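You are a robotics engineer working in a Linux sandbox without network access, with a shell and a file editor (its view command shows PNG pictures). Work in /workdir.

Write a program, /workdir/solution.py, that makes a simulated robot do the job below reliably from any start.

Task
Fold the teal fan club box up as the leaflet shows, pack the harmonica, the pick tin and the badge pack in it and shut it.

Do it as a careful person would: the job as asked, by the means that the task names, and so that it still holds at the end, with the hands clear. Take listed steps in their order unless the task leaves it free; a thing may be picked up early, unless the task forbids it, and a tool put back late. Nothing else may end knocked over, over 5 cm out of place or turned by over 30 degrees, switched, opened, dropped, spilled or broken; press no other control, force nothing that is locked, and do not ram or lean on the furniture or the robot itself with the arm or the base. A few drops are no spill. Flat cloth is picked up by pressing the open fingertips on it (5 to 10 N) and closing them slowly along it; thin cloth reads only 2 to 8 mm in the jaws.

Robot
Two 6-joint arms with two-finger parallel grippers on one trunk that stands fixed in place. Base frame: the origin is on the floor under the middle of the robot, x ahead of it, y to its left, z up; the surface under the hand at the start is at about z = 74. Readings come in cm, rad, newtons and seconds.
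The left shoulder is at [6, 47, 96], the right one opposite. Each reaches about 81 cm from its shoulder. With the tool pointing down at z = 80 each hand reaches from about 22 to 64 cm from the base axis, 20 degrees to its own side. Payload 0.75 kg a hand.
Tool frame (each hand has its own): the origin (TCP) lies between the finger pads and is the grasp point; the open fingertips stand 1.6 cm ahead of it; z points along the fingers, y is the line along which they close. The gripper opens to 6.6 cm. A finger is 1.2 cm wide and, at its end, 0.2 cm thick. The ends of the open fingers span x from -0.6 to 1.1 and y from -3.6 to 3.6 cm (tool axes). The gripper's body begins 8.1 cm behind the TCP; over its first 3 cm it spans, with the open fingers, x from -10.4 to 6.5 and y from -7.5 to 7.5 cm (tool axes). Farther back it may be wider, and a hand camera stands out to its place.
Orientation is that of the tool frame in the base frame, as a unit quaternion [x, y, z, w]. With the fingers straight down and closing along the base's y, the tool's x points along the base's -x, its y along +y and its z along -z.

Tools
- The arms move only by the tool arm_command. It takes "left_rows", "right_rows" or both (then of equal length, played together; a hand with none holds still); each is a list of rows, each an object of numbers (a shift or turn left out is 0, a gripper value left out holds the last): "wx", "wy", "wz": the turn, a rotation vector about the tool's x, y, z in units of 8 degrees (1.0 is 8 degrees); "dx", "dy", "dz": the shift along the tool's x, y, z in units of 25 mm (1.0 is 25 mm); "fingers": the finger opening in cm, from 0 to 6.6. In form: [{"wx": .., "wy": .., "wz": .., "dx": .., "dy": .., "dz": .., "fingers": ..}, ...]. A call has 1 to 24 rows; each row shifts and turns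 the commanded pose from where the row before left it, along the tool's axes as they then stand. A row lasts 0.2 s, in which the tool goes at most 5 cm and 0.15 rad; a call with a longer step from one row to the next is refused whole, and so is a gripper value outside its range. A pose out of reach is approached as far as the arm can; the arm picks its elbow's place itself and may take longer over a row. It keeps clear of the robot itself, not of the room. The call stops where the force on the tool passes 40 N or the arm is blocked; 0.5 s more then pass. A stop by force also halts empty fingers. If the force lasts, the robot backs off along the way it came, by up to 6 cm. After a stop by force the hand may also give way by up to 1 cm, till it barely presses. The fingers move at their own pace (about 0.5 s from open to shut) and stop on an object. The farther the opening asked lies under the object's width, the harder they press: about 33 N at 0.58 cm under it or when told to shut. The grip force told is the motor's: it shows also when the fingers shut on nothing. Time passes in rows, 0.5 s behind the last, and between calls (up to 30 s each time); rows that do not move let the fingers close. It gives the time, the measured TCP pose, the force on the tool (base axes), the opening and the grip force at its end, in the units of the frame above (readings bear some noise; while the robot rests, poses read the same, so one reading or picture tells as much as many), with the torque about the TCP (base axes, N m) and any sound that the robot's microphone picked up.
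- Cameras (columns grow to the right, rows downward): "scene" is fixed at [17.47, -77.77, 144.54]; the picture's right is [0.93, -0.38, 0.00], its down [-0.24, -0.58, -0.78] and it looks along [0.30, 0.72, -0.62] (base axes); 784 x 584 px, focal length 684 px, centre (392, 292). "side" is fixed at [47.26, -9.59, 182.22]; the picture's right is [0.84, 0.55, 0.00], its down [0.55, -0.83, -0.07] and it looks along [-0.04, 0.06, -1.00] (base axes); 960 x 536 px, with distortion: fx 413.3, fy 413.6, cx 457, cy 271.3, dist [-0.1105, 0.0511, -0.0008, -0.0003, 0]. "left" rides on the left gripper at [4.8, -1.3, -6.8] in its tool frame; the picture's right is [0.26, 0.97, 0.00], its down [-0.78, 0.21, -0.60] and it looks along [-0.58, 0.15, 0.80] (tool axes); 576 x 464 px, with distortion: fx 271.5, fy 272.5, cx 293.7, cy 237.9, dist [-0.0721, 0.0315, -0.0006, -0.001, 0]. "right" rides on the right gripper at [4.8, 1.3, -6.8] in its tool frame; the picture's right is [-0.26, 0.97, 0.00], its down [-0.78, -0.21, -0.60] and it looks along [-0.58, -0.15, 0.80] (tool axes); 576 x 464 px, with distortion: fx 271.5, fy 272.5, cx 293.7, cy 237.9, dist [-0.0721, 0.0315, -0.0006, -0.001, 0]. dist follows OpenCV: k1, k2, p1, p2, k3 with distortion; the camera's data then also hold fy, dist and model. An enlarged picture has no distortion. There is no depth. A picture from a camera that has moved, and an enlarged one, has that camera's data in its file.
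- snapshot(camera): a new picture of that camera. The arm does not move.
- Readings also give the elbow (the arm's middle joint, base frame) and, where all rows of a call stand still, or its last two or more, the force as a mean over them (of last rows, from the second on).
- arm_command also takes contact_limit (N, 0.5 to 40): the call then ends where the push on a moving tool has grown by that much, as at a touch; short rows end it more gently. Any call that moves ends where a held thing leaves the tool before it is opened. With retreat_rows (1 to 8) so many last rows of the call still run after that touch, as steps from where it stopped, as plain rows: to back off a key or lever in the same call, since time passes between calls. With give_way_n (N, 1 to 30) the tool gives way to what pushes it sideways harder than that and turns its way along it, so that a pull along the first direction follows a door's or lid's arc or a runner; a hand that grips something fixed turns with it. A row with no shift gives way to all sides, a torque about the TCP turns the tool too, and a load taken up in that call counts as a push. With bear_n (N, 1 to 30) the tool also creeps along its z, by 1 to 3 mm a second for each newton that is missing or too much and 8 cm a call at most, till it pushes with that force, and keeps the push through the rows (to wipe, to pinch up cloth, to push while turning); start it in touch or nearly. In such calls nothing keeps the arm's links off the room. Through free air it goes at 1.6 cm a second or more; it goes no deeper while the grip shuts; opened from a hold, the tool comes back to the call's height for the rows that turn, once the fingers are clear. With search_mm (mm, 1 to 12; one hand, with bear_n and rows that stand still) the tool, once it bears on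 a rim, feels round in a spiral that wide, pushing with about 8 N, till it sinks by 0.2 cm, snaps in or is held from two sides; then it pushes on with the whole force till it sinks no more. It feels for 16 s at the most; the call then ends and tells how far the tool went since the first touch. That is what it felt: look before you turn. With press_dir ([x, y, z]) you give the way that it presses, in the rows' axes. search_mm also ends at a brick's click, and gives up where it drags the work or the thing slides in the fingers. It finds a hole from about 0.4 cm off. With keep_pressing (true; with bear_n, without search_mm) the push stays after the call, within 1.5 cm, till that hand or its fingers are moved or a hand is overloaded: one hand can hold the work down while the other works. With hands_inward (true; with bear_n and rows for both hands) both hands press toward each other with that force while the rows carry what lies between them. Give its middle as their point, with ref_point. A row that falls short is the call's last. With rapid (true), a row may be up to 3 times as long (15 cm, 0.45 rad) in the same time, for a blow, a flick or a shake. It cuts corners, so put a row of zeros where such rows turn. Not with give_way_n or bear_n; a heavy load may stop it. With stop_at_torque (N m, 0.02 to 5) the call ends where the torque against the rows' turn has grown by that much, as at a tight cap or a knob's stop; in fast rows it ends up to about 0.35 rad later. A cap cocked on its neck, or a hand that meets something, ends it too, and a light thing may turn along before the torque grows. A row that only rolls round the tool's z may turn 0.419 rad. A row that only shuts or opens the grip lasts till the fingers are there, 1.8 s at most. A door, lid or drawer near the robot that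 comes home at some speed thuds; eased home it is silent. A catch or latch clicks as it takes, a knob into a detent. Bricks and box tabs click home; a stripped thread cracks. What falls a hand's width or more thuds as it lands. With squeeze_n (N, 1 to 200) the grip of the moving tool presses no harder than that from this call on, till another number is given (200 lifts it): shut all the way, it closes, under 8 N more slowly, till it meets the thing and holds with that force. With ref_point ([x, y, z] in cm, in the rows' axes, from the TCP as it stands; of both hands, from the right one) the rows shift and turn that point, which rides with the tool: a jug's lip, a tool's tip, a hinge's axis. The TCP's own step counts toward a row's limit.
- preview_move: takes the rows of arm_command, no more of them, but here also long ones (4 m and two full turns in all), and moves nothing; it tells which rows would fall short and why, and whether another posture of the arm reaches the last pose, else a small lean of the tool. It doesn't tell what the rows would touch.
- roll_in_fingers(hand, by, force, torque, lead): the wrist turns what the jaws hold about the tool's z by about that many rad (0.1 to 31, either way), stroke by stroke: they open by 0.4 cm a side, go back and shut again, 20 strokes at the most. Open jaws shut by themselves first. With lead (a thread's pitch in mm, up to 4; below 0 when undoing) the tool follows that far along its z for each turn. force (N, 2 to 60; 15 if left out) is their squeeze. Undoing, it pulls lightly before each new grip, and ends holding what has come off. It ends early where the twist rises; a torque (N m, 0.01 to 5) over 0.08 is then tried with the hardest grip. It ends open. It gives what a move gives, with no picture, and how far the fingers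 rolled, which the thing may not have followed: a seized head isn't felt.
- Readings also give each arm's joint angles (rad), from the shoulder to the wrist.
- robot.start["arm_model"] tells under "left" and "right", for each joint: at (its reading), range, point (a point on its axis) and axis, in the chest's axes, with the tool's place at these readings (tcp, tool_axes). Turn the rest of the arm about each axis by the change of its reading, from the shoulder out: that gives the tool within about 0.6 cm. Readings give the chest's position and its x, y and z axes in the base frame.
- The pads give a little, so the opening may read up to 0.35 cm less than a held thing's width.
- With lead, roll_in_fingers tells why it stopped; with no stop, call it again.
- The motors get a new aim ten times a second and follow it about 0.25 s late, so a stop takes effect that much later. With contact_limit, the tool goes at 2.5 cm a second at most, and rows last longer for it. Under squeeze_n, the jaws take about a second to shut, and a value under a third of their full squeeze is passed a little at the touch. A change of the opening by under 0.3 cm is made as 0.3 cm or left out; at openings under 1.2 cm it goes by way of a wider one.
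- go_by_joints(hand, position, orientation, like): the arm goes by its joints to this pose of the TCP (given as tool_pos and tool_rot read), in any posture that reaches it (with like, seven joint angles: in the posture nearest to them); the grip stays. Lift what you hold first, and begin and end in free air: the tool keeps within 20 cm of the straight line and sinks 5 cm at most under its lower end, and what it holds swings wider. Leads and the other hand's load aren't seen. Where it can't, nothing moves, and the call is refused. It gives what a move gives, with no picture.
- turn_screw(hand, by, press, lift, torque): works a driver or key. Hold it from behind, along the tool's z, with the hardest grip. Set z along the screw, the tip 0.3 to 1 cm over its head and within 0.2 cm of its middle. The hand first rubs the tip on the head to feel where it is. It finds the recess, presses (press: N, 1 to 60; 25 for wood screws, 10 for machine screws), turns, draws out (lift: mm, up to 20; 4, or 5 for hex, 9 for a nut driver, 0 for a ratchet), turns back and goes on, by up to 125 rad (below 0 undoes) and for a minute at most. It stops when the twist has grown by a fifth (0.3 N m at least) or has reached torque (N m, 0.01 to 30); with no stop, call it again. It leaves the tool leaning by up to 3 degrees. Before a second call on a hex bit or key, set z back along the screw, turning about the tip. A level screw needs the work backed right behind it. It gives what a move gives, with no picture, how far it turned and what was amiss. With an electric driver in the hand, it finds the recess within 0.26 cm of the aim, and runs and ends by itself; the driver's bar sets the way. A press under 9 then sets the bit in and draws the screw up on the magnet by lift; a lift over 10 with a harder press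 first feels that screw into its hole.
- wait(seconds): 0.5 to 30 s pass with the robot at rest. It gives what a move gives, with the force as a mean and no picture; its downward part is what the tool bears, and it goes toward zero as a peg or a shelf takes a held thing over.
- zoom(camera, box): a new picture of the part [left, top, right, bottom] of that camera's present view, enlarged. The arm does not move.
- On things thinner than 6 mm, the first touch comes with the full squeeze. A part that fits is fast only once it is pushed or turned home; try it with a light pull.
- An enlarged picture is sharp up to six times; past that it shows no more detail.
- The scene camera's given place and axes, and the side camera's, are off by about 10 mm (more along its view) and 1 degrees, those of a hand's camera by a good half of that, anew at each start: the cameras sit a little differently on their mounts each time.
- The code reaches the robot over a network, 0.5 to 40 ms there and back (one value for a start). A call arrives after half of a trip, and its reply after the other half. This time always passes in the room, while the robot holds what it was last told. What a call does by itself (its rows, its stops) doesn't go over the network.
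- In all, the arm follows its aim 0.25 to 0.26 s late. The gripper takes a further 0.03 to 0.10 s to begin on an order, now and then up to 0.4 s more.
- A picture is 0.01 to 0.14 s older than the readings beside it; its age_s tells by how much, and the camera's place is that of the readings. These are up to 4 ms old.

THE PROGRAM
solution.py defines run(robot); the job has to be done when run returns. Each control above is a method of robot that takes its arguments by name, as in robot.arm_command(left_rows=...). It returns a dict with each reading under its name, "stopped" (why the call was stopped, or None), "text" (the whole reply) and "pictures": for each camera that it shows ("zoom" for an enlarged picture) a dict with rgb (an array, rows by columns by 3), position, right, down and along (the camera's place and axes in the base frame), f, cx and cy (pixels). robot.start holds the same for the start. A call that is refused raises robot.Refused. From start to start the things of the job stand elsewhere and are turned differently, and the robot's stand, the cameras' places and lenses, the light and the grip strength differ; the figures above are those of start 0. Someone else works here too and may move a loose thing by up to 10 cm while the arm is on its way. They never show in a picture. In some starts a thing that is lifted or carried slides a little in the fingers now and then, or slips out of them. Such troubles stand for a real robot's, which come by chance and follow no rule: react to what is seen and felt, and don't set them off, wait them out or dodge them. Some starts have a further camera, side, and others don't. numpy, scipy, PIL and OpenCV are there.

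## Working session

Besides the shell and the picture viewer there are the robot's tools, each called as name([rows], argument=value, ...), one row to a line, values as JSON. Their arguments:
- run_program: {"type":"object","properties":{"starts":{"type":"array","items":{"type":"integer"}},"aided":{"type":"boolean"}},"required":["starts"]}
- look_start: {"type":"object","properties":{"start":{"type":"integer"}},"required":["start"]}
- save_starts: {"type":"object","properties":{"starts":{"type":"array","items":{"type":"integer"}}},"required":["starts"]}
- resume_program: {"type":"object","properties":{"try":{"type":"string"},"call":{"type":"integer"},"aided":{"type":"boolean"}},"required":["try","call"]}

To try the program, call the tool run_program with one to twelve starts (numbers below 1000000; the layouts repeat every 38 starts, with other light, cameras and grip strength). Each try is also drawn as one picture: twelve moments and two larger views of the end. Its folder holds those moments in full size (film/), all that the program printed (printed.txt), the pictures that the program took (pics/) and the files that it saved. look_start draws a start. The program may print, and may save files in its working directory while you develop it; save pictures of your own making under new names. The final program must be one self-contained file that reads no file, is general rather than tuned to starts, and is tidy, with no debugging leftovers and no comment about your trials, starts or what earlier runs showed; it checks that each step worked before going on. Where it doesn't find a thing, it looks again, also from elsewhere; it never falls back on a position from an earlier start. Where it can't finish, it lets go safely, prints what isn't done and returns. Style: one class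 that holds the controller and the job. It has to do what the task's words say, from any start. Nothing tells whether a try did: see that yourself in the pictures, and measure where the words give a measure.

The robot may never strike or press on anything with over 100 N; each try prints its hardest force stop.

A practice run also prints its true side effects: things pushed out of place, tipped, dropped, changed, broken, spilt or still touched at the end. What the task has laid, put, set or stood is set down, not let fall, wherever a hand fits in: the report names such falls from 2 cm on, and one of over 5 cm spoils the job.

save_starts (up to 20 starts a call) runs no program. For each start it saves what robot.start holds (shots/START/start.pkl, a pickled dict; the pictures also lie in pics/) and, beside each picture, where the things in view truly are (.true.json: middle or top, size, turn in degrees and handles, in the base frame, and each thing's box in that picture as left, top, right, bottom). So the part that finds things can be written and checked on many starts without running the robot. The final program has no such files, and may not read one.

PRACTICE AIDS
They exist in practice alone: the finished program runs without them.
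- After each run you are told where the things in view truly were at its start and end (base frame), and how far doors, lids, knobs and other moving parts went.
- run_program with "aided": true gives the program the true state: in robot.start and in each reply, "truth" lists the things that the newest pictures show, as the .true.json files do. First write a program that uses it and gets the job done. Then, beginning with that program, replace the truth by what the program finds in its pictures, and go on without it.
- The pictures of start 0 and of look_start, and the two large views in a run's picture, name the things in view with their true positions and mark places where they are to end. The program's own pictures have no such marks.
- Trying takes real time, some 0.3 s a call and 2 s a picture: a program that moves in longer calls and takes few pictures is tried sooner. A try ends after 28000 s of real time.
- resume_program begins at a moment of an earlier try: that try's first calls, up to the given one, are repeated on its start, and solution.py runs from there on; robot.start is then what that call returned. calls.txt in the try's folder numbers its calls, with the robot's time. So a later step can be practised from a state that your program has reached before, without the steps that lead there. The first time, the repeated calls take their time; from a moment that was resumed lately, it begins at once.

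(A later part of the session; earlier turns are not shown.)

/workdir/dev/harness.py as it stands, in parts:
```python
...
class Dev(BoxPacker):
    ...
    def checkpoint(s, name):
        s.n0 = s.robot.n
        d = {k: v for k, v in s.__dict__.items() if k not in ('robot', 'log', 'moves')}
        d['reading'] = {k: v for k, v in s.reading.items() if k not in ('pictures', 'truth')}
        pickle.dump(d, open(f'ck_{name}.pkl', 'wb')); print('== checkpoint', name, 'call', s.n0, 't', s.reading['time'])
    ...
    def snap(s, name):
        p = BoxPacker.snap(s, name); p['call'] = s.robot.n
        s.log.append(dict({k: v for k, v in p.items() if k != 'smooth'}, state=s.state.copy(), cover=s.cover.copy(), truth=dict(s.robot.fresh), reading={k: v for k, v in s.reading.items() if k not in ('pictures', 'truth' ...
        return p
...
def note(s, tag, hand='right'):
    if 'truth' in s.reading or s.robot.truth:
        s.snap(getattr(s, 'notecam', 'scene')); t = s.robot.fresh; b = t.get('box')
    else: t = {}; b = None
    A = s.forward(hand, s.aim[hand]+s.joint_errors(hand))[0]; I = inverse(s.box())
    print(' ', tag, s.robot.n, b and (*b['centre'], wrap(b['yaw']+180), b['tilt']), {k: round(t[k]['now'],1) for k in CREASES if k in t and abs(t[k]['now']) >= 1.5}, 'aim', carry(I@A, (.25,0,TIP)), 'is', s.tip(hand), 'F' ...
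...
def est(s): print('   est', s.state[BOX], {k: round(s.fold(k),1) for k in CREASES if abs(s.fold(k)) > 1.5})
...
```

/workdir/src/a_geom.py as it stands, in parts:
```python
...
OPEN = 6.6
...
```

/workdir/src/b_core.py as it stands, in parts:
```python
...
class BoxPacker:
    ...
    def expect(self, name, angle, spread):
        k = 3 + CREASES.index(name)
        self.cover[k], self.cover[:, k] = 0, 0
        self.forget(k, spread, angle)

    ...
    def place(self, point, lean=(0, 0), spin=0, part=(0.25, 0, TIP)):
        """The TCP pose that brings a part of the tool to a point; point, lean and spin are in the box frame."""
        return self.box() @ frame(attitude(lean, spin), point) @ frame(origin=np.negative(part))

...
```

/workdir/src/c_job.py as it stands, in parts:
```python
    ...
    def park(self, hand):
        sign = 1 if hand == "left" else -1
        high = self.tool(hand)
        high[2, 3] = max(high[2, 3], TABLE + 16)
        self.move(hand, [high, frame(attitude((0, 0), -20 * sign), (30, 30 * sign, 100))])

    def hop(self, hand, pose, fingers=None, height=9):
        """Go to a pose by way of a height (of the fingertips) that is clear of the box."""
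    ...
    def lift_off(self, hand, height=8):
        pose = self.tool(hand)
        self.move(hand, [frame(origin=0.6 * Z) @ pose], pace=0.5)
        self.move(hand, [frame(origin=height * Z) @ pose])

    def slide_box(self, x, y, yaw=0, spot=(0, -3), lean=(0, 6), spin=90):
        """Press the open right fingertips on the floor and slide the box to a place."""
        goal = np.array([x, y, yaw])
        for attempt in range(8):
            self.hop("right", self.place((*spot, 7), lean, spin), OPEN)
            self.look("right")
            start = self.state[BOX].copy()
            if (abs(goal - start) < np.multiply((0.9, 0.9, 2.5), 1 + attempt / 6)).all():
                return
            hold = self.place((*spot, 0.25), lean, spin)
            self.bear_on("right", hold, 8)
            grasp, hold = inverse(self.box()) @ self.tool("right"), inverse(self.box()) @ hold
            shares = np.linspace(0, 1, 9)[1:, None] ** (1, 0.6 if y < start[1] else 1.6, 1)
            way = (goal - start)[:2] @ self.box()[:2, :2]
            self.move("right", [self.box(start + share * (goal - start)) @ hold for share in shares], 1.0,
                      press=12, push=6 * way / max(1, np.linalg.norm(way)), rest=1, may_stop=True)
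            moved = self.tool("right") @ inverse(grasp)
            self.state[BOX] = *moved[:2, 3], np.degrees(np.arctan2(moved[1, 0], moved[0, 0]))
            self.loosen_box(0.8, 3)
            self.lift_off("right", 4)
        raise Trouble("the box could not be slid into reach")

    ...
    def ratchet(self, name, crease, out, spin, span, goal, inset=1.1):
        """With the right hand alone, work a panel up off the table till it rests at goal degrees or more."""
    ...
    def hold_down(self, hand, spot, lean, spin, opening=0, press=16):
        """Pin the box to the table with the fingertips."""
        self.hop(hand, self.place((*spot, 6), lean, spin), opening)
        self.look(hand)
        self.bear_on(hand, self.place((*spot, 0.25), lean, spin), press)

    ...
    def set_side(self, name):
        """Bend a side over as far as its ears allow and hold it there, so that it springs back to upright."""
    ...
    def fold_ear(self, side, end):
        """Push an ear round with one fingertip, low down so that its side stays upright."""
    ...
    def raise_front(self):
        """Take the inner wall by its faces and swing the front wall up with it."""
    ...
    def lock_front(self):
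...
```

```bash
cd /workdir; for f in dev/build.py dev/harness.py dev/e9.py dev/e10.py dev/e12.py dev/mock.py dev/show.py dev/pr.sh dev/lib.py dev/e7.py dev/moves.py; do echo "#### $f"; cat $f; done; ls runs | tail -5; ls start0/pics
```

```text
#### dev/build.py
import sys,glob,base64,zlib
# build.py exp.py [checkpoint.pkl]  |  build.py final
src=''.join(open(f).read() for f in sorted(glob.glob('/workdir/src/*.py')))
if sys.argv[1]!='final':
    saved=base64.b64encode(zlib.compress(open(sys.argv[2],'rb').read())).decode() if len(sys.argv)>2 else None
    src+=open('/workdir/dev/harness.py').read()+f'SAVED={saved!r}\n'+open(sys.argv[1]).read()
compile(src,'s','exec');open('/workdir/solution.py','w').write(src)
#### dev/harness.py

import pickle, base64, zlib, traceback, time
np.set_printoptions(precision=2, suppress=True, linewidth=220)
SHORT = {'right side':'near','left side':'far','right front ear':'near front ear','left front ear':'far front ear','right back ear':'near back ear','left back ear':'far back ear','front wall':'front','wall top':'top','inner wall':'inner','back wall':'back','lid':'lid','lid flap':'flap','right lid wing':'near wing','left lid wing':'far wing'}
class Proxy:
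    def __init__(s, robot, n0=0):
        s.r, s.start, s.Refused, s.n, s.truth, s.fresh = robot, robot.start, robot.Refused, n0, {}, {}
        s.take(robot.start)
    def take(s, r):
        if 'truth' in r:
            s.fresh = {}
            for o in r['truth']:
                n = o['name'].replace('teal fan club box', '').strip() or 'box'
                s.truth[SHORT.get(n, n)] = s.fresh[SHORT.get(n, n)] = o
    def __getattr__(s, name):
        def f(**k):
            s.n += 1
            r = getattr(s.r, name)(**k); s.take(r)
            if r.get('stopped'): print('   STOPPED call', s.n, r['stopped'])
            for l in r['text'].split('\n'):
                if any(w in l.lower() for w in ('sound', 'click', 'thud', 'hear', 'short', 'crack')): print('   NOTE call', s.n, l[:200])
            return r
        return f
class Dev(BoxPacker):
    def __init__(s, robot, saved=None):
        s.log, s.moves = [], []
        if saved:
            s.__dict__.update(pickle.loads(zlib.decompress(base64.b64decode(saved)))); s.robot = Proxy(robot, s.n0)
            s.__dict__.setdefault('holding', dict.fromkeys(HANDS)); s.__dict__.setdefault('shown', 0)
            if 'slack' not in s.__dict__: s.slack={h:np.zeros(6) for h in HANDS}; s.learnt={h:np.zeros((2,6)) for h in HANDS}
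        else:
            BoxPacker.__init__(s, Proxy(robot))
    def checkpoint(s, name):
        s.n0 = s.robot.n
        d = {k: v for k, v in s.__dict__.items() if k not in ('robot', 'log', 'moves')}
        d['reading'] = {k: v for k, v in s.reading.items() if k not in ('pictures', 'truth')}
        pickle.dump(d, open(f'ck_{name}.pkl', 'wb')); print('== checkpoint', name, 'call', s.n0, 't', s.reading['time'])
    def play(s, rows, **o):
        ok = BoxPacker.play(s, rows, **o)
        for h in rows: s.moves.append((s.robot.n, h, s.aim[h].copy(), s.slack[h].copy(), s.read_joints(h), s.read_pose(h), s.command[h].copy(), s.reading[h+'_ft_force']+s.reading[h+'_ft_torque']))
        return ok
    def snap(s, name):
        p = BoxPacker.snap(s, name); p['call'] = s.robot.n
        s.log.append(dict({k: v for k, v in p.items() if k != 'smooth'}, state=s.state.copy(), cover=s.cover.copy(), truth=dict(s.robot.fresh), reading={k: v for k, v in s.reading.items() if k not in ('pictures', 'truth', 'text')}))
        return p
    def track(s, p, *a, **k):
        n = BoxPacker.track(s, p, *a, **k)
        if s.log and s.log[-1].get('call') == p.get('call'): s.log[-1].update(after=s.state.copy(), n=n)
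        return n
    def tr(s, tag=''):
        t = s.robot.fresh; b = t.get('box')
        print('  ', tag, 'call', s.robot.n, 'true', b and (b['centre'], wrap(b['yaw']+180), b['tilt']), {k: round(t[k]['now']) for k in CREASES if k in t and abs(t[k]['now']) >= .5}, 'est', s.state[BOX])
    def cheat(s):
        for k in CREASES:
            if k in s.robot.fresh: s.state[3+CREASES.index(k)] = s.robot.fresh[k]['now']
    def say(s, hand, tag='', point=(0, 0, TIP)):
        T = s.tool(hand); A = s.forward(hand, s.aim[hand]+s.joint_errors(hand))[0]; I = inverse(s.box())
        print('  ', tag, hand, 'aim', carry(I@A, point), 'is', carry(I@T, point), 'F', np.array(s.reading[hand+'_ft_force'])@s.box()[:3,:3], 'w', s.reading[hand+'_grip_width'], s.reading[hand+'_grasp_force'])
    def peek(s, tag, hand='right', part=(0.25, 0, TIP), cam='scene'):
        s.snap(cam); t = s.robot.fresh; b = t.get('box'); T = s.tool(hand); A = s.forward(hand, s.aim[hand]+s.joint_errors(hand))[0]; I = inverse(s.box())
        print(' ', tag, s.robot.n, b and (*b['centre'], wrap(b['yaw']+180), b['tilt']), {k: round(t[k]['now'],1) for k in CREASES if k in t and abs(t[k]['now']) >= .7}, 'aim', carry(I@A, part), 'is', carry(I@T, part), 'F', (np.array(s.reading[hand+'_ft_force'])@s.box()[:3,:3]).round(0), 'w', s.reading[hand+'_grip_width'], s.reading[hand+'_grasp_force'])
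    def dump(s):
        pickle.dump(dict(log=s.log, moves=s.moves, arms=s.arms, mount=s.mount), open('log.pkl', 'wb'))
def run(robot):
    j = Dev(robot, SAVED)
    try: experiment(j)
    except Exception: print(traceback.format_exc())
    j.dump(); print('\n' * 3000)
def note(s, tag, hand='right'):
    if 'truth' in s.reading or s.robot.truth:
        s.snap(getattr(s, 'notecam', 'scene')); t = s.robot.fresh; b = t.get('box')
    else: t = {}; b = None
    A = s.forward(hand, s.aim[hand]+s.joint_errors(hand))[0]; I = inverse(s.box())
    print(' ', tag, s.robot.n, b and (*b['centre'], wrap(b['yaw']+180), b['tilt']), {k: round(t[k]['now'],1) for k in CREASES if k in t and abs(t[k]['now']) >= 1.5}, 'aim', carry(I@A, (.25,0,TIP)), 'is', s.tip(hand), 'F', (np.array(s.reading[hand+'_ft_force'])@s.box()[:3,:3]).round(0), 'w', s.width(hand), s.squeeze(hand))
Dev.note = note
def est(s): print('   est', s.state[BOX], {k: round(s.fold(k),1) for k in CREASES if abs(s.fold(k)) > 1.5})
Dev.est = est
#### dev/e9.py
def experiment(j):
    j.park('left')
    j.slide_box(39,-20,spin=-90);j.note('slid');j.hop('right',j.place((0,-10,14),(0,10),-90))
    j.hold_down('left',(0,11.2),(12,-30),0,press=18);j.note('hold','left')
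    for side in('near','far'): j.set_side(side)
    j.checkpoint('set')
    for side in('near','far'): j.fold_ear(side,'back')
    j.lift_off('left',9);j.park('left')
    j.slide_box(35.5,-20,spin=-90);j.note('slid')
    j.checkpoint('back')
    j.hold_down('right',(0,-4),(0,20),-90,OPEN);j.note('hold')
    for side in('near','far'): j.fold_ear(side,'front')
    j.lift_off('right',4);j.park('left')
    j.checkpoint('ears')
#### dev/e10.py
def experiment(j):
    j.ratchet('inner', np.array([1.5,14.32]), np.array([0,1.]), 0, 4.78, 32, 0.3);j.est()
    j.slide_box(35.5,-20,spin=-90);j.note('slid')
    j.checkpoint('inner')
    j.raise_front()
    j.park('left')
    j.slide_box(35,-10,spin=-90);j.note('slid')
    j.checkpoint('front')
    j.lock_front()
#### dev/e12.py
def experiment(j):
    def stir(spot, spin, turn_by, press, rock, bias=0, strokes=((0,-7),(0,0))):
        j.hop('right', j.place((*spot, 6), (0,0), spin), OPEN); j.look('right')
        j.bear_on('right', j.place((*spot, 0.25), (0,0), spin), 10)
        start = j.state[BOX].copy(); last = start.copy(); I = inverse(j.box())
        for k, s in enumerate(strokes):
            goal = start + (*s, turn_by * (k + 1) / len(strokes))
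            way = (goal - last)[:2] @ j.box()[:2, :2]
            poses = [j.box(last + n / 12 * (goal - last)) @ I @ j.place((*spot, 0.25), (bias + rock * np.sin(n * np.pi / 6)) * polar(spin + 90), spin) for n in range(1, 13)]
            j.move('right', poses, 1.0, press=press, push=0.4 * press * unit(way), may_stop=True); last = goal
        j.state[BOX] = start + (0, 0, turn_by / 2); j.loosen_box(2, 8)
        j.lift_off('right', 8); j.note('  up')
        j.locate_box([j.snap('scene'), j.snap('right')], j.state[2] + np.arange(-21, 22, 3)); j.look('scene'); j.look('right'); print('   box', spot, spin, turn_by, press, rock, bias, j.state[BOX] - start)
    stir((0, -3), 90, 30, 16, 0)
    stir((0, -3), 90, -30, 16, 0, 1)
    stir((0, -3), 90, 30, 16, 0, -1)
    stir((0, -3), 90, -30, 16, 2)
    stir((0, -3), -90, 30, 16, 2)
    stir((0, -3), -90, -30, 16, 0)
    stir((0, -3), -90, 30, 16, 0, 1)
    stir((0, -3), -90, -30, 16, 0, -1)
    stir((0, -11.2), 90, 30, 16, 2)
    stir((0, -11.2), 90, -30, 16, 0)
#### dev/mock.py
# kinematic dry run of solution.py: mock.py START [true box x y yaw]
import sys,pickle,os,io,contextlib,json
import numpy as np
G={};exec(open('/workdir/solution.py').read(),G);globals().update({k:v for k,v in G.items() if not k.startswith('__')})
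os.makedirs('/tmp/mock',exist_ok=True);os.chdir('/tmp/mock')
from scipy.spatial import cKDTree
def cub(x,y,z):
    g=[np.linspace(a,b,int(abs(b-a)/1.)+2) for a,b in(x,y,z)];p=np.stack(np.meshgrid(*g),-1).reshape(-1,3)
    return p[np.any([(p[:,k]==g[k][0])|(p[:,k]==g[k][-1]) for k in range(3)],0)]
BODY=np.vstack([cub((-3,3),(-7.5,7.5),(-8.1,-11)),cub((-10.4,-3),(-2.5,2.5),(-8.1,-13)),cub((3,6.5),(-3,3),(-6,-10)),cub((-3,3),(-3,3),(-11,-22))])
def hull(w):
    f=[(0.3+a*(.5+.37*t),sg*(w/2+b*(.2+.44*t)),TIP-t) for t in np.arange(0,8,1.) for a in(-1,0,1) for b in(0,1) for sg in(-1,1)]
    return np.vstack([BODY,f])
CARD=[]
for k,n in enumerate(NAMES):
    g=np.stack(np.meshgrid(np.arange(-14,14,.5),np.arange(-35,20,.5)),-1).reshape(-1,2);g=np.vstack([g[within(PANELS[n][3],g)],EDGE_PLACE[EDGE_PANEL==k,:2]]);CARD.append(np.c_[g,0*g[:,0]])
JOB=[]
_i=G['Dev'].__init__
def init(s,*a): JOB.append(s);_i(s,*a)
G['Dev'].__init__=init
G['Dev'].squeeze=lambda s,h:5
G['Dev'].width=lambda s,h:max(.3,s.reading[h+'_grip_width'])
G['Dev'].note=lambda s,t,h='right':setattr(m,'tag',t)
def _track(s,p,*a,**k):
    for n in CREASES:
        if s.doubt(n)>4: s.expect(n,getattr(s,'mockrest',{}).get(n,s.fold(n)+22*('ear' in n)+4*(n in SIGN)),1)
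    return 100
G['Dev'].track=_track
class Mock:
    Refused=RuntimeError
    def __init__(s,d):
        d['truth']=[dict(name=n,now=60) for n in CREASES]
        s.start=d;s.J=BoxPacker(s);s.q={h:s.J.read_joints(h) for h in HANDS};s.c={h:s.J.read_pose(h) for h in HANDS};s.w={h:6.6 for h in HANDS};s.t=0;s.n=0
        if SAVED:
            v=pickle.loads(zlib.decompress(base64.b64decode(SAVED)));s.c=dict(v['command']);s.q=dict(v['aim']);s.w={h:v['reading'][h+'_grip_width'] for h in HANDS};s.n=v['n0']
    def reply(s):
        s.n+=1;r=dict(s.start,time=s.t,text='',stopped=None);r.pop('truth',0)
        for h in HANDS:
            q=s.q[h]-s.J.softness(h,s.q[h]).mean(0);T=s.J.forward(h,q)[0]
            r.update({h+'_tool_pos':T[:3,3],h+'_tool_rot':Rotation.from_matrix(T[:3,:3]).as_quat(),h+'_joint angles':np.insert(q,2,0),h+'_grip_width':s.w[h]})
        return r
    def arm_command(s,left_rows=None,right_rows=None,**k):
        R=dict(left=left_rows,right=right_rows);n=max(len(r or[]) for r in R.values());assert n<=24;worst=[99,99,99,99,99];C=cKDTree(np.vstack([carry(f,c) for f,c in zip(JOB[0].frames(),CARD)]))
        for i in range(n):
            for h in HANDS:
                if R[h]:
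                    r=R[h][i];x=np.r_[[r.get(a,0)*2.5 for a in('dx','dy','dz')],[np.radians(r.get(a,0)*8) for a in('wx','wy','wz')]]
                    assert np.linalg.norm(x[:3])<=5 and np.linalg.norm(x[3:])<=.15
                    s.c[h]=s.c[h]@twist(x);q=s.J.solve(h,s.c[h],s.q[h]);s.w[h]=r.get('fingers',s.w[h])
                    if q is None:print('MOCK unreachable',s.n+1,h)
                    else:s.q[h]=q
            T={h:s.J.forward(h,s.q[h]-s.J.softness(h,s.q[h]).mean(0)+JOB[0].joint_errors(h))[0] for h in HANDS};P={h:carry(T[h],hull(s.w[h])) for h in HANDS};A=np.vstack(list(P.values()));B=np.vstack([p[:len(BODY)] for p in P.values()])
            worst=np.minimum(worst,[cKDTree(P['left']).query(P['right'],distance_upper_bound=6)[0].min(),np.hypot(np.maximum(A[:,0]-18.5,0),np.maximum(A[:,2]-83,0)).min(),B[:,2].min()-74,C.query(B,distance_upper_bound=6)[0].min(),np.r_[A[A[:,1]>7,2],99].min()-76.9])
        bad=np.where(worst<[2.3,1.2,1.2,1.2,1.2],worst.round(1),9);new=(bad!=getattr(s,'bad',9)).any() and (bad<9).any();s.bad=bad
        if new:print('MOCK call',s.n+1,'after',getattr(s,'tag',''),'hands/stand/table/card/items',worst)
        s.t+=.5+.2*n;return s.reply()
    def go_by_joints(s,hand,position,orientation,like=None):
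        s.c[hand]=frame(Rotation.from_quat(orientation).as_matrix(),position);s.q[hand]=s.J.solve(hand,s.c[hand],s.q[hand]);return s.reply()
    def snapshot(s,camera):
        s.n+=1;p=s.start['pictures'][camera];return dict(text='',stopped=None,pictures={camera:dict(p,rgb=p['rgb']*0)})
    def wait(s,seconds):return s.reply()
m=Mock(pickle.load(open(f'/workdir/shots/{sys.argv[1]}/start.pkl','rb')));buf=io.StringIO()
G['MOCK']=True;G['STIFFNESS']=G['STIFFNESS']*1e6
with contextlib.redirect_stdout(buf):run(m)
o=buf.getvalue();i=o.find('Traceback')
print('\n'.join(l for l in o.split('\n') if l.startswith('MOCK') or 'checkpoint' in l));print(o[i:].strip()[-900:] if i>=0 else 'ok',m.n,round(m.t))
#### dev/show.py
import sys;sys.path.insert(0,'/workdir/dev')
from lib import *
# show.py RUN calls... : logged pictures (scene ones cropped round the box), suffix d draws the estimate
J,d=load(sys.argv[1]);ims=[]
for a in sys.argv[2:]:
    p=min(d['log'],key=lambda p:abs(p['call']-int(a.rstrip('d'))))
    im=draw(J,p,p.get('after',p['state'])) if a.endswith('d') else (255*(p['rgb'][...,::-1]/255.)**.7).astype('u1')
    if p['camera'] in('scene','side'):
        c=project(p,J.camera(p,p['state']),carry(J.box(p['state']),[[0,0,4]]))[0];h=100 if p['camera']=='scene' else 70
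        im=cv2.warpAffine(im,np.array([[232/h,0,288-232/h*c[0]],[0,232/h,232-232/h*c[1]]]),(576,464),flags=cv2.INTER_CUBIC)
    im=cv2.resize(im,(576,464));cv2.putText(im,f"{p['call']} {p['camera']}",(4,16),0,.6,(0,255,255),1);ims.append(im)
n=2 if len(ims)<5 else 3
while len(ims)%n:ims.append(ims[0]*0)
W=np.vstack([np.hstack(ims[i:i+n]) for i in range(0,len(ims),n)])
cv2.imwrite('/tmp/a.png',W if n==2 else cv2.resize(W,None,fx=.8,fy=.8,interpolation=cv2.INTER_AREA))
#### dev/pr.sh
#!/bin/bash
# print the newest run's output; $2: regex of fold names to hide
n=$(ls /workdir/runs | tail -1 | cut -c1-3)
for d in /workdir/runs/${n}_*; do echo "#### $d"; grep -v '^$' $d/printed.txt | tail -n ${1:-80} | sed 's/np.float64//g' | sed -E "s/'(${2:-zz})': [-0-9.()]*,? ?//g; s/ front ear/FE/g; s/ back ear/BE/g; s/'//g; s/ +/ /g" | cut -c1-220; done; date
#### dev/lib.py
import pickle,json,types,time,sys,glob
exec(''.join(open(f).read() for f in sorted(glob.glob('/workdir/src/*.py'))))
np.set_printoptions(precision=2,suppress=True,linewidth=220)
def load(run):
    if '_' not in run: run=sorted(glob.glob(f'/workdir/runs/{run}_*'))[0].split('/')[-1]
    d=pickle.load(open(f'/workdir/runs/{run}/log.pkl','rb'));J=BoxPacker.__new__(BoxPacker);J.arms=d['arms'];J.mount=d['mount']
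    for p in d['log']:p['smooth']=cv2.GaussianBlur(p['rgb'].astype('f4'),(0,0),.8)
    return J,d
def draw(J,pic,state,col=(0,0,255),im=None):
    if im is None: im=(255*(pic['rgb'][...,::-1]/255.)**.7).astype('u1').copy()
    F=J.frames(state);i,l,px,n=visible_edges(pic,J.camera(pic,state),F)
    for p in px:cv2.circle(im,tuple((p*16).round().astype(int)),14,col,-1,cv2.LINE_AA,4)
    return im
#### dev/e7.py
LEFT=[(-8,22,90,(5,-10),-50),(-4,20,87,(25,-20),20),(-8,18,86,(0,-35),-100),(-8,20,88,(15,-15),-170),(-8,16,85,(30,-25),-50)]
def experiment(j):
    j.raise_side('far');j.est()
    j.slide_box(40,-21);j.note('slid');j.est()
    j.raise_side('near');j.est()
    j.checkpoint('sides')
    j.park('right');j.study('left',LEFT)
    j.checkpoint('hold')
    for side in('far','near'):
        j.hold_down('left',(-5.5*SIGN[side],16.5),(10+5*(side=='near'),-27),0);j.note('hold','left')
        for end in('front','back'): j.fold_ear(side,end)
        j.lift_off('left')
    j.checkpoint('ears')
#### dev/moves.py
import sys;sys.path.insert(0,'/workdir/dev')
from lib import *
J,d=load(sys.argv[1]);a,b=map(int,sys.argv[2:4])
L={p['call']:p for p in d['log']};st=d['log'][0]['state']
ev=sorted([(m[0],0,m) for m in d['moves']]+[(p['call'],1,p) for p in d['log']],key=lambda e:e[:2])
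for c,k,m in ev:
    if k: st=m.get('after',m['state'])
    if not a<=c<=b: continue
    if k:
        t=m['truth'].get('box');print(c,m['camera'],m.get('n'),'est',st[:3],t and (t['centre'],wrap(t['yaw']+180)))
    else:
        h=m[1];e=st[ERRORS[h]][:6];A=J.forward(h,m[2]+e)[0];T=J.forward(h,m[4]+e)[0]
        print(c,h,'aim',carry(A,(.25,0,TIP)),'is',carry(T,(.25,0,TIP)),'F',np.round(m[7][:3]))
038_start2
039_start2
040_start2
041_start2
042_start2
000_left.json
000_left.png
000_right.json
000_right.png
000_scene.json
000_scene.png
000_side.json
000_side.png
```

View /workdir/start0/pics/000_scene.png

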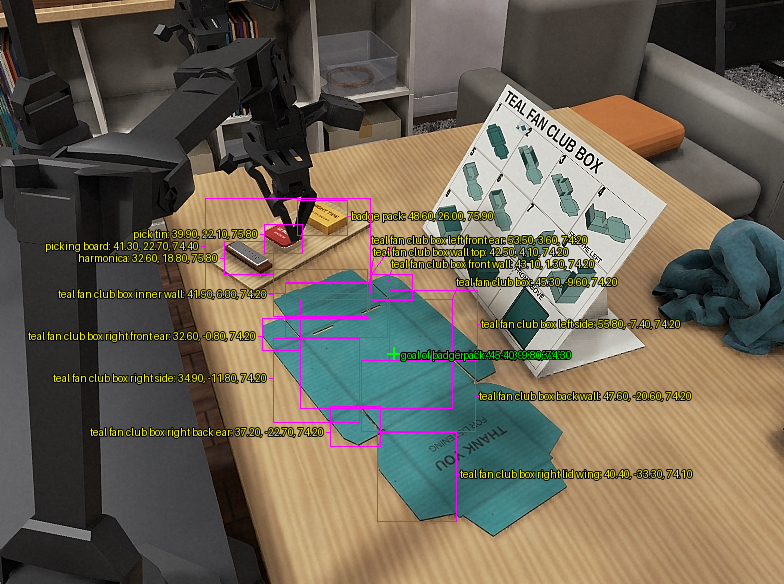

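```bash
cd /workdir; python3 - <<'E'
s=open('src/c_job.py').read()
s=s.replace("np.multiply((0.9, 0.9, 2.5), 1 + attempt / 6)","np.multiply((0.9, 0.9, 5), 1 + attempt / 3)")
open('src/c_job.py','w').write(s)
E
cat > dev/e13.py <<'E'
def experiment(j):
    j.park('left')
    j.ratchet('inner', np.array([0.5,14.32]), np.array([0,1.]), 0, 4.78, 30, 0.3);j.est()
    j.checkpoint('inner')
    j.slide_box(39,-20,spin=-90);j.note('slid');j.hop('right',j.place((0,-10,14),(0,10),-90))
    j.hold_down('left',(0,11.2),(12,-30),0,press=18);j.note('hold','left')
    for side in('near','far'): j.set_side(side)
    j.checkpoint('set')
    for side in('near','far'): j.fold_ear(side,'back')
    j.lift_off('left',9);j.park('left')
    j.slide_box(35.5,-20,spin=-90);j.note('slid')
    j.checkpoint('back')
    j.hold_down('right',(0,-4),(0,20),-90,OPEN);j.note('hold')
    for side in('near','far'): j.fold_ear(side,'front')
    j.lift_off('right',4);j.park('left')
    j.checkpoint('ears')
E
python3 dev/build.py dev/e13.py runs/025_start2/ck_hold.pkl; python3 dev/mock.py 2
```

```text
== checkpoint inner call 181 t 31.799999999999997
MOCK call 196 after slid hands/stand/table/card/items [99.   11.93  4.03  0.85 22.1 ]
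MOCK call 201 after slid hands/stand/table/card/items [99.   12.09  4.07  0.84 22.1 ]
== checkpoint set call 223 t 83.10000000000001
MOCK call 252 after ear hands/stand/table/card/items [99.   12.13  4.41  1.14 22.1 ]
== checkpoint back call 265 t 152.50000000000003
MOCK call 275 after third hands/stand/table/card/items [99.    6.5   2.83  0.41 22.1 ]
MOCK call 276 after half hands/stand/table/card/items [ 4.92  6.43  2.71  0.04 22.1 ]
MOCK call 277 after pushed hands/stand/table/card/items [ 5.1   6.05  2.79  0.13 15.56]
MOCK call 288 after half hands/stand/table/card/items [ 5.45  8.92  4.12  0.71 22.1 ]
MOCK call 289 after pushed hands/stand/table/card/items [ 5.68  9.03  4.17  0.91 16.57]
== checkpoint ears call 296 t 202.90000000000003
ok 296 203
```

resume_program(try="025_start2", call=154, aided=true)

```text
start 2: the program ran to its end; ended at 508 s after 205 calls; force stops 0; side effects: none; picture: runs/043_start2/film.png
truly, at the start (base frame, cm): teal fan club box middle [39.8, -9.8, 74.1], turned 174.0 degrees; harmonica middle [49.1, 19.6, 75.8], turned 95.0 degrees; teal fan club box inside top [39.8, -9.9, 74.3], turned 174.0 degrees; pick tin middle [41.1, 18.8, 75.8], turned 95.0 degrees; badge pack middle [31.6, 18.0, 75.9], turned 95.0 degrees; teal fan club box right side middle [29.2, -8.7, 74.1], turned to -0.0 degrees (shut 90.0, open 0.0); teal fan club box right front ear middle [30.3, 2.5, 74.1], turned to -0.0 degrees (shut 90.0, open 0.0); teal fan club box right back ear middle [28.1, -19.8, 74.1], turned to 0.0 degrees (shut 90.0, open 0.0); picking board middle [39.6, 18.7, 74.4], turned 95.0 degrees; teal fan club box front wall middle [40.9, 1.3, 74.1], turned to -0.0 degrees (shut 90.0, open 0.0); teal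 fan club box back wall middle [38.7, -20.9, 74.1], turned to -0.0 degrees (shut 90.0, open 0.0); teal fan club box wall top middle [41.2, 4.2, 74.1], turned to -0.0 degrees (shut 90.0, open 0.0); teal fan club box inner wall middle [41.5, 7.0, 74.1], turned to 0.0 degrees (shut 90.0, open 0.0); teal fan club box left side middle [50.4, -10.8, 74.1], turned to -0.0 degrees (shut 90.0, open 0.0); teal fan club box right lid wing middle [28.0, -30.9, 74.1], turned to 0.0 degrees (shut 90.0, open 0.0); teal fan club box left front ear middle [51.5, 0.4, 74.1], turned to -0.0 degrees (shut 90.0, open 0.0)
truly, at the end (base frame, cm): teal fan club box middle [35.2, -19.7, 74.1], turned 179.0 degrees; harmonica middle [49.1, 19.6, 75.8], turned 95.0 degrees; teal fan club box inside top [35.2, -19.9, 74.3], turned 179.0 degrees; pick tin middle [41.1, 18.8, 75.8], turned 95.0 degrees; badge pack middle [31.6, 18.0, 75.9], turned 95.0 degrees; teal fan club box right back ear middle [29.0, -28.8, 77.1], turned to 70.5 degrees (shut 90.0, open 0.0); teal fan club box back wall middle [35.0, -30.9, 74.2], turned to 0.1 degrees (shut 90.0, open 0.0); teal fan club box left back ear middle [41.4, -29.2, 77.3], turned to 68.4 degrees (shut 90.0, open 0.0); teal fan club box right side middle [26.6, -19.5, 76.6], turned to 80.1 degrees (shut 90.0, open 0.0); teal fan club box left side middle [44.1, -19.9, 76.6], turned to 73.4 degrees (shut 90.0, open 0.0); teal fan club box right front ear middle [29.3, -9.8, 77.0], turned to 59.5 degrees (shut 90.0, open 0.0); teal fan club box left front ear middle [41.8, -10.2, 77.3], turned to 62.3 degrees (shut 90.0, open 0.0); teal fan club box front wall middle [35.5, -8.5, 74.2], turned to 0.0 degrees (shut 90.0, open 0.0); teal fan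 club box lid middle [34.7, -41.5, 74.2], turned to -0.1 degrees (shut 90.0, open 0.0); teal fan club box wall top middle [35.5, -5.7, 74.2], turned to 0.7 degrees (shut 90.0, open 0.0); teal fan club box right lid wing middle [25.1, -41.6, 74.2], turned to 0.4 degrees (shut 90.0, open 0.0)
truly, parts that move: teal fan club box right side turns from 90 (shut) to 0 (open) degrees: -0 at the start, -0 to 138.7 on the way, 80.1 at the end; teal fan club box right front ear turns from 90 (shut) to 0 (open) degrees: -0 at the start, -6 to 117.4 on the way, 59.5 at the end; teal fan club box right back ear turns from 90 (shut) to 0 (open) degrees: 0 at the start, -6.2 to 137.4 on the way, 70.5 at the end; teal fan club box front wall turns from 90 (shut) to 0 (open) degrees: -0 at the start, -1.3 to 0.3 on the way, 0 at the end; teal fan club box back wall turns from 90 (shut) to 0 (open) degrees: -0 at the start, -0.7 to 0.2 on the way, 0.1 at the end; teal fan club box wall top turns from 90 (shut) to 0 (open) degrees: -0 at the start, -3.3 to 9.4 on the way, 0.7 at the end; teal fan club box inner wall turns from 90 (shut) to 0 (open) degrees: 0 at the start, 0 to 70.9 on the way, 30.4 at the end; teal fan club box left side turns from 90 (shut) to 0 (open) degrees: -0 at the start, -0 to 134.4 on the way, 73.4 at the end
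```

```bash
cd /workdir; dev/pr.sh 90 | grep -v -E '^ (down|third|half|closed|rolled)'
```

```text
#### /workdir/runs/043_start2
 rest 170 (36.5, -20.7, 74.2, 0.0, 0) {inner: 4.2, near: 63.9, far: 64.2} aim [ 0.54 17.48 0.17] is [ 0.62 17.06 0.15] F [ -6. -10. 16.] w 6.29 2.4
 rest 179 (36.5, -20.3, 74.2, 0.0, 0) {top: -1.6, inner: 16.4, near: 63.9, far: 64.2} aim [ 0.74 17.63 0.17] is [ 0.87 17.52 0.18] F [-4. -5. 14.] w 5.7 0.1
 rest 188 (36.5, -20.0, 74.2, -1.0, 0) {inner: 21.0, near: 63.9, far: 64.2} aim [ 0.88 17.78 0.17] is [ 0.98 17.6 0.19] F [-5. -7. 14.] w 5.4 0.2
 lifted 195 (36.4, -20.2, 74.2, 0.0, 0) {inner: 21.0, near: 63.9, far: 64.2} aim [ 0.35 10.07 10.99] is [ 0.34 10.05 10.98] F [ 7. 7. -2.] w 6.59 0.1
 rest 212 (36.4, -20.5, 74.2, -1.0, 0) {inner: 30.4, near: 63.8, far: 64.2} aim [ 0.48 16.76 0.17] is [ 0.74 16.63 0.18] F [-4. -7. 19.] w 5.29 1.7
 lifted 219 (36.4, -20.8, 74.2, -1.0, 0) {inner: 30.4, near: 63.8, far: 64.2} aim [ 0.54 10.89 11. ] is [ 0.61 10.87 10.82] F [ 7. 7. -2.] w 6.59 0.0
 est [ 37.15 -20.63 -0.35] {inner: (29.0), near: (64.4), far: (64.7)}
== checkpoint inner call 219 t 298.6
 slid 229 (38.5, -20.2, 74.1, -1.0, 0) {inner: 30.4, near: 63.8, far: 64.2} aim [ 0.09 -3.09 7. ] is [ 0.15 -3.04 6.81] F [-1. 0. -4.] w 6.59 0.1
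 hold 236 (38.6, -20.3, 74.2, -1.0, 0) {inner: 30.4, near: 63.8, far: 64.2} aim [-0. 11.2 0.25] is [-0.05 11.26 0.36] F [-8. 14. 26.] w 0.0 21.7
 pushed 243 (38.9, -20.5, 74.1, 0.0, 0) {inner: 30.4, near: 138.7, nearFE: -6.0, nearBE: -6.2, far: 64.1} aim [-5.37 -2. 2.69] is [-5.35 -2.56 2.33] F [-9. -5. 5.] w 0.0 0.0
 side 249 (38.9, -20.5, 74.2, 0.0, 0) {inner: 30.4, near: 81.9, far: 64.1} aim [-3.32 -2.69 11. ] is [-3.48 -2.85 10.95] F [-4. -2. 1.] w 6.59 0.1
 est [ 39.49 -20.32 0.18] {inner: (30.0), near: (82.7), nearFE: (-2.0), far: (64.7)}
 pushed 256 (37.9, -20.8, 74.2, -4.0, 0) {inner: 30.4, near: 81.8, far: 134.4} aim [ 5.37 -2. 2.69] is [ 5.21 -2.4 2.26] F [10. -0. -2.] w 0.0 0.0
 side 262 (37.9, -20.8, 74.2, -4.0, 0) {inner: 30.4, near: 81.8, far: 79.3} aim [ 4.1 -2.4 11. ] is [ 4.08 -2.45 10.89] F [ 7. 4. -1.] w 6.59 0.0
 est [ 38.63 -20.72 -3.63] {inner: (29.8), near: (82.0), nearFE: (-2.0), far: (80.1), farFE: (-2.0)}
== checkpoint set call 262 t 373.9
 pushed 274 (37.9, -20.8, 74.2, -4.0, 0) {inner: 30.4, near: 79.2, nearBE: 137.4, far: 79.3} aim [-3.42 -4.87 2.13] is [-3.25 -4.92 2.18] F [ 5. 2. -4.] w 3.29 0.0
 ear 281 (37.9, -20.8, 74.2, -4.0, 0) {inner: 30.4, near: 79.1, nearBE: 70.7, far: 79.3} aim [-4.47 -4.08 11. ] is [-4.53 -4.1 10.86] F [-5. -4. -0.] w 6.59 0.0
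 est [ 38.72 -20.56 -3.54] {inner: (30.5), near: (78.9), nearBE: (70.8), far: (80.1), farFE: (-2.0)}
 pushed 293 (37.9, -20.8, 74.2, -4.0, 0) {inner: 30.4, near: 79.1, nearBE: 70.7, far: 76.6, farBE: 133.3} aim [ 3.49 -4.86 2.27] is [ 3.41 -5. 2.14] F [-5. -3. 4.] w 3.33 0.0
 ear 300 (37.9, -20.8, 74.2, -4.0, 0) {inner: 30.4, near: 79.1, nearBE: 70.7, far: 76.6, farBE: 68.7} aim [ 5.04 -4.97 11. ] is [ 4.99 -5.04 10.93] F [-5. -2. 0.] w 6.59 0.1
 est [ 38.63 -20.65 -3.52] {inner: (30.5), near: (79.3), nearBE: (70.4), far: (77.0), farBE: (68.5)}
 slid 313 (35.1, -19.7, 74.1, -1.0, 0) {inner: 30.4, near: 79.1, nearBE: 70.5, far: 76.6, farBE: 68.4} aim [-0.12 -3.09 7. ] is [-0.13 -3.08 6.99] F [ 0. 0. -4.] w 6.59 0.1
== checkpoint back call 313 t 447.8
 hold 321 (35.1, -19.7, 74.1, -1.0, 0) {near: 79.1, nearBE: 70.5, far: 76.6, farBE: 68.4} aim [ 0. -4. 0.25] is [-0.3 -4.15 0.22] F [-6. -3. 25.] w 6.51 0.0
 pushed 332 (35.2, -19.7, 74.1, -1.0, 0) {inner: 30.4, near: 80.1, nearFE: 117.4, nearBE: 70.5, far: 76.6, farBE: 68.4} aim [-2.96 5.72 2.22] is [-2.62 5.95 2.19] F [-5. 11. 2.] w 3.4 0.1
 ear 338 (35.2, -19.7, 74.1, -1.0, 0) {inner: 30.4, near: 80.1, nearFE: 59.5, nearBE: 70.5, far: 76.6, farBE: 68.4} aim [-4.5 12.91 11. ] is [-4.35 12.87 10.88] F [ 3. -7. -2.] w 6.59 0.0
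 est [ 36.06 -19.51 -0.88] {inner: (30.7), near: (81.5), nearFE: (59.3), nearBE: (70.6), far: (77.0), farBE: (68.7)}
 pushed 350 (35.2, -19.7, 74.1, -1.0, 0) {inner: 30.4, near: 80.1, nearFE: 59.5, nearBE: 70.5, far: 73.4, farFE: 123.6, farBE: 68.4} aim [3.3 5.55 2.95] is [3.41 5.61 2.92] F [-7. 12. 2.] w 3.4 0.0
 ear 356 (35.2, -19.7, 74.1, -1.0, 0) {inner: 30.4, near: 80.1, nearFE: 59.5, nearBE: 70.5, far: 73.4, farFE: 62.3, farBE: 68.4} aim [ 4.84 12.92 11. ] is [ 4.91 12.95 10.83] F [ 6. -9. -3.] w 6.59 0.0
 est [ 36.31 -19.58 -0.86] {inner: (30.6), near: (81.4), nearFE: (59.5), nearBE: (70.6), far: (75.1), farFE: (62.8), farBE: (68.8)}
== checkpoint ears call 359 t 507.7
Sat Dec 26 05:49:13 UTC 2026
```

```bash
cd /workdir; cat > dev/e14.py <<'E'
def experiment(j):
    j.raise_front()
    j.park('left')
    j.slide_box(35,-10,spin=-90);j.note('slid')
    j.checkpoint('front')
    j.lock_front()
E
python3 dev/build.py dev/e14.py runs/043_start2/ck_ears.pkl; python3 dev/mock.py 2
```

```text
MOCK call 385 after off hands/stand/table/card/items [99.    9.01  8.18  0.82 21.63]
== checkpoint front call 389 t 44.099999999999994
MOCK call 396 after slid hands/stand/table/card/items [99.    9.06  4.65  2.89  1.19]
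MOCK call 397 after A 19.5 4.2 hands/stand/table/card/items [99.    9.06  4.65  2.89  1.01]
MOCK call 400 after A 11 3.4 hands/stand/table/card/items [99.    9.06  4.65  0.25  3.33]
MOCK call 401 after A 8.95 3.2 hands/stand/table/card/items [99.    9.06  4.65  0.1   4.52]
MOCK call 402 after B 3.2 28 4.7 hands/stand/table/card/items [5.88 9.06 4.65 0.35 6.65]
MOCK call 408 after B 1.5 0 0.6 hands/stand/table/card/items [ 3.72  9.06  4.65  0.71 22.1 ]
MOCK call 410 after opened hands/stand/table/card/items [ 4.08  9.06  4.65  0.5  22.1 ]
ok 411 72
```

resume_program(try="043_start2", call=359, aided=true)

```text
start 2: the program ran to its end; ended at 561 s after 39 calls; force stops 0; side effects: none; picture: runs/044_start2/film.png
truly, at the start (base frame, cm): teal fan club box middle [39.8, -9.8, 74.1], turned 174.0 degrees; harmonica middle [49.1, 19.6, 75.8], turned 95.0 degrees; teal fan club box inside top [39.8, -9.9, 74.3], turned 174.0 degrees; pick tin middle [41.1, 18.8, 75.8], turned 95.0 degrees; badge pack middle [31.6, 18.0, 75.9], turned 95.0 degrees; teal fan club box right side middle [29.2, -8.7, 74.1], turned to -0.0 degrees (shut 90.0, open 0.0); teal fan club box right front ear middle [30.3, 2.5, 74.1], turned to -0.0 degrees (shut 90.0, open 0.0); teal fan club box right back ear middle [28.1, -19.8, 74.1], turned to 0.0 degrees (shut 90.0, open 0.0); picking board middle [39.6, 18.7, 74.4], turned 95.0 degrees; teal fan club box front wall middle [40.9, 1.3, 74.1], turned to -0.0 degrees (shut 90.0, open 0.0); teal fan club box back wall middle [38.7, -20.9, 74.1], turned to -0.0 degrees (shut 90.0, open 0.0); teal fan club box wall top middle [41.2, 4.2, 74.1], turned to -0.0 degrees (shut 90.0, open 0.0); teal fan club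 box inner wall middle [41.5, 7.0, 74.1], turned to 0.0 degrees (shut 90.0, open 0.0); teal fan club box left side middle [50.4, -10.8, 74.1], turned to -0.0 degrees (shut 90.0, open 0.0); teal fan club box right lid wing middle [28.0, -30.9, 74.1], turned to 0.0 degrees (shut 90.0, open 0.0); teal fan club box left front ear middle [51.5, 0.4, 74.1], turned to -0.0 degrees (shut 90.0, open 0.0)
truly, at the end (base frame, cm): teal fan club box middle [34.3, -10.2, 74.1], turned -179.0 degrees; harmonica middle [49.1, 19.6, 75.8], turned 95.0 degrees; teal fan club box inside top [34.3, -10.4, 74.3], turned -179.0 degrees; pick tin middle [41.1, 18.8, 75.8], turned 95.0 degrees; badge pack middle [31.6, 18.0, 75.9], turned 95.0 degrees; teal fan club box left back ear middle [41.3, -19.5, 77.5], turned to 67.8 degrees (shut 90.0, open 0.0); teal fan club box right back ear middle [27.8, -19.6, 77.5], turned to 70.0 degrees (shut 90.0, open 0.0); teal fan club box back wall middle [34.6, -21.4, 74.2], turned to 0.1 degrees (shut 90.0, open 0.0); teal fan club box left side middle [43.5, -10.1, 76.5], turned to 66.7 degrees (shut 90.0, open 0.0); teal fan club box right side middle [25.2, -10.4, 76.5], turned to 67.0 degrees (shut 90.0, open 0.0); teal fan club box left front ear middle [40.9, -0.4, 77.5], turned to 62.2 degrees (shut 90.0, open 0.0); teal fan club box front wall middle [34.1, 0.3, 75.8], turned to 40.3 degrees (shut 90.0, open 0.0); teal fan club box right front ear middle [27.4, -0.7, 77.5], turned to 62.5 degrees (shut 90.0, open 0.0); teal fan club box lid middle [34.8, -32.1, 74.2], turned to -0.1 degrees (shut 90.0, open 0.0); teal fan club box wall top middle [34.1, 2.5, 77.6], turned to -0.1 degrees (shut 90.0, open 0.0); teal fan club box inner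 wall middle [34.1, 3.6, 80.2], turned to 31.0 degrees (shut 90.0, open 0.0)
truly, parts that move: teal fan club box right side turns from 90 (shut) to 0 (open) degrees: -0 at the start, -0 to 138.7 on the way, 67 at the end; teal fan club box right front ear turns from 90 (shut) to 0 (open) degrees: -0 at the start, -6 to 117.4 on the way, 62.5 at the end; teal fan club box right back ear turns from 90 (shut) to 0 (open) degrees: 0 at the start, -6.2 to 137.4 on the way, 70 at the end; teal fan club box front wall turns from 90 (shut) to 0 (open) degrees: -0 at the start, -1.3 to 97 on the way, 40.3 at the end; teal fan club box back wall turns from 90 (shut) to 0 (open) degrees: -0 at the start, -0.7 to 0.3 on the way, 0.1 at the end; teal fan club box wall top turns from 90 (shut) to 0 (open) degrees: -0 at the start, -3.3 to 9.4 on the way, -0.1 at the end; teal fan club box inner wall turns from 90 (shut) to 0 (open) degrees: 0 at the start, 0 to 70.9 on the way, 31 at the end; teal fan club box left side turns from 90 (shut) to 0 (open) degrees: -0 at the start, -0 to 134.4 on the way, 66.7 at the end
```

```bash
cd /workdir; dev/pr.sh 90 'near back ear|far back ear'
```

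```text
#### /workdir/runs/044_start2
 est [ 36. -19.58 -1.08] {inner: (30.8), near: (80.8), nearFE: (59.6), far: (74.5), farFE: (62.7), }
 astride 367 (35.2, -19.7, 74.1, -1.0, 0) {inner: 30.4, near: 80.1, nearFE: 59.5, far: 73.4, farFE: 62.3, } aim [ 0. 15.97 2.27] is [ 0.09 15.87 2.35] F [-4. 5. 3.] w 5.4 0.1
 pinched 369 (35.3, -19.7, 74.1, -1.0, 0) {front: 4.5, top: 4.1, inner: 43.7, near: 80.1, nearFE: 59.5, far: 73.4, farFE: 62.3, } aim [ 0. 15.97 2.27] is [ 0.24 15.72 2.37] F [-3. 3. 3.] w 0.22 13.5
 lifted 371 (35.2, -19.5, 74.1, -1.0, 0) {front: 48.1, top: -1.5, inner: 12.4, near: 69.2, nearFE: 69.7, far: 68.8, farFE: 69.5, } aim [-0. 13.14 7.17] is [ 0.02 13.73 6.25] F [-5. 8. -3.] w 0.26 15.3
 under 374 (35.2, -19.5, 74.1, -1.0, 0) {front: 19.9, inner: 32.3, near: 69.1, nearFE: 59.4, far: 68.8, farFE: 62.3, } aim [-0. 11.83 2.74] is [ 0.04 11.79 2.91] F [-6. 6. 1.] w 6.59 0.0
 up 376 (35.2, -19.5, 74.1, -1.0, 0) {front: 97.0, inner: 31.0, near: 67.2, nearFE: 108.7, far: 67.1, farFE: 108.7, } aim [-0. 4.96 5.8 ] is [0.71 5.66 5.75] F [-10. 20. 5.] w 6.59 1.2
 off 378 (35.2, -19.5, 74.1, -1.0, 0) {front: 46.3, inner: 31.0, near: 67.0, nearFE: 67.0, far: 66.7, farFE: 66.7, } aim [ 0. 17.88 12.65] is [ 0.24 17.86 12.6 ] F [ 6. -7. -2.] w 6.59 0.1
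 est [ 36.02 -19.57 -1.02] {front: (45.4), inner: (30.1), near: (81.8), nearFE: (63.2), far: (71.3), farFE: (65.0), }
 slid 396 (34.3, -10.2, 74.1, 1.0, 0) {front: 40.3, inner: 31.0, near: 67.0, nearFE: 62.5, far: 66.7, farFE: 62.2, } aim [-0.1 -3.08 7. ] is [-0.33 -3.18 6.82] F [-1. -0. -4.] w 6.59 0.1
== checkpoint front call 396 t 559.2
Traceback (most recent call last):
 File "solution.py", line 1133, in run
 try: experiment(j)
 ~~~~~~~~~~^^^
 File "solution.py", line 1151, in experiment
 j.lock_front()
 ~~~~~~~~~~~~^^
 File "solution.py", line 1050, in lock_front
 self.hold_down("right", (0, -5), (0, 25), -90, OPEN, 18)
 ~~~~~~~~~~~~~~^^^^^^^^^^^^^^^^^^^^^^^^^^^^^^^^^^^^^^^^^^
 File "solution.py", line 912, in hold_down
 self.look(hand)
 ~~~~~~~~~^^^^^^
 File "solution.py", line 765, in look
 raise Hitch("the box is not as expected")
<run_path>.Hitch: the box is not as expected
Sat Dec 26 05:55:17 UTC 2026
```

```bash
cd /workdir; cat > dev/e15.py <<'E'
def experiment(j):
    j.snap('scene')
    for k,a in dict(near=67,far=66.7,front=40.3,inner=31,top=0).items(): j.expect(k,a,1)
    for k in ('near','far'): j.expect(k+' front ear',62.3,1)
    j.lock_front()
E
python3 dev/build.py dev/e15.py runs/044_start2/ck_front.pkl; python3 dev/mock.py 2
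```

```text
MOCK call 408 after  hands/stand/table/card/items [99.    9.38  4.66  2.52  1.19]
MOCK call 409 after A 19.5 4.2 hands/stand/table/card/items [99.    9.38  4.66  2.52  1.01]
MOCK call 411 after A 12.5 3.7 hands/stand/table/card/items [99.    9.38  4.66  1.1   3.11]
MOCK call 412 after A 11 3.4 hands/stand/table/card/items [99.    9.38  4.66  0.2   3.33]
MOCK call 413 after A 8.95 3.2 hands/stand/table/card/items [99.    9.38  4.66  0.69  4.52]
ok 423 31
```

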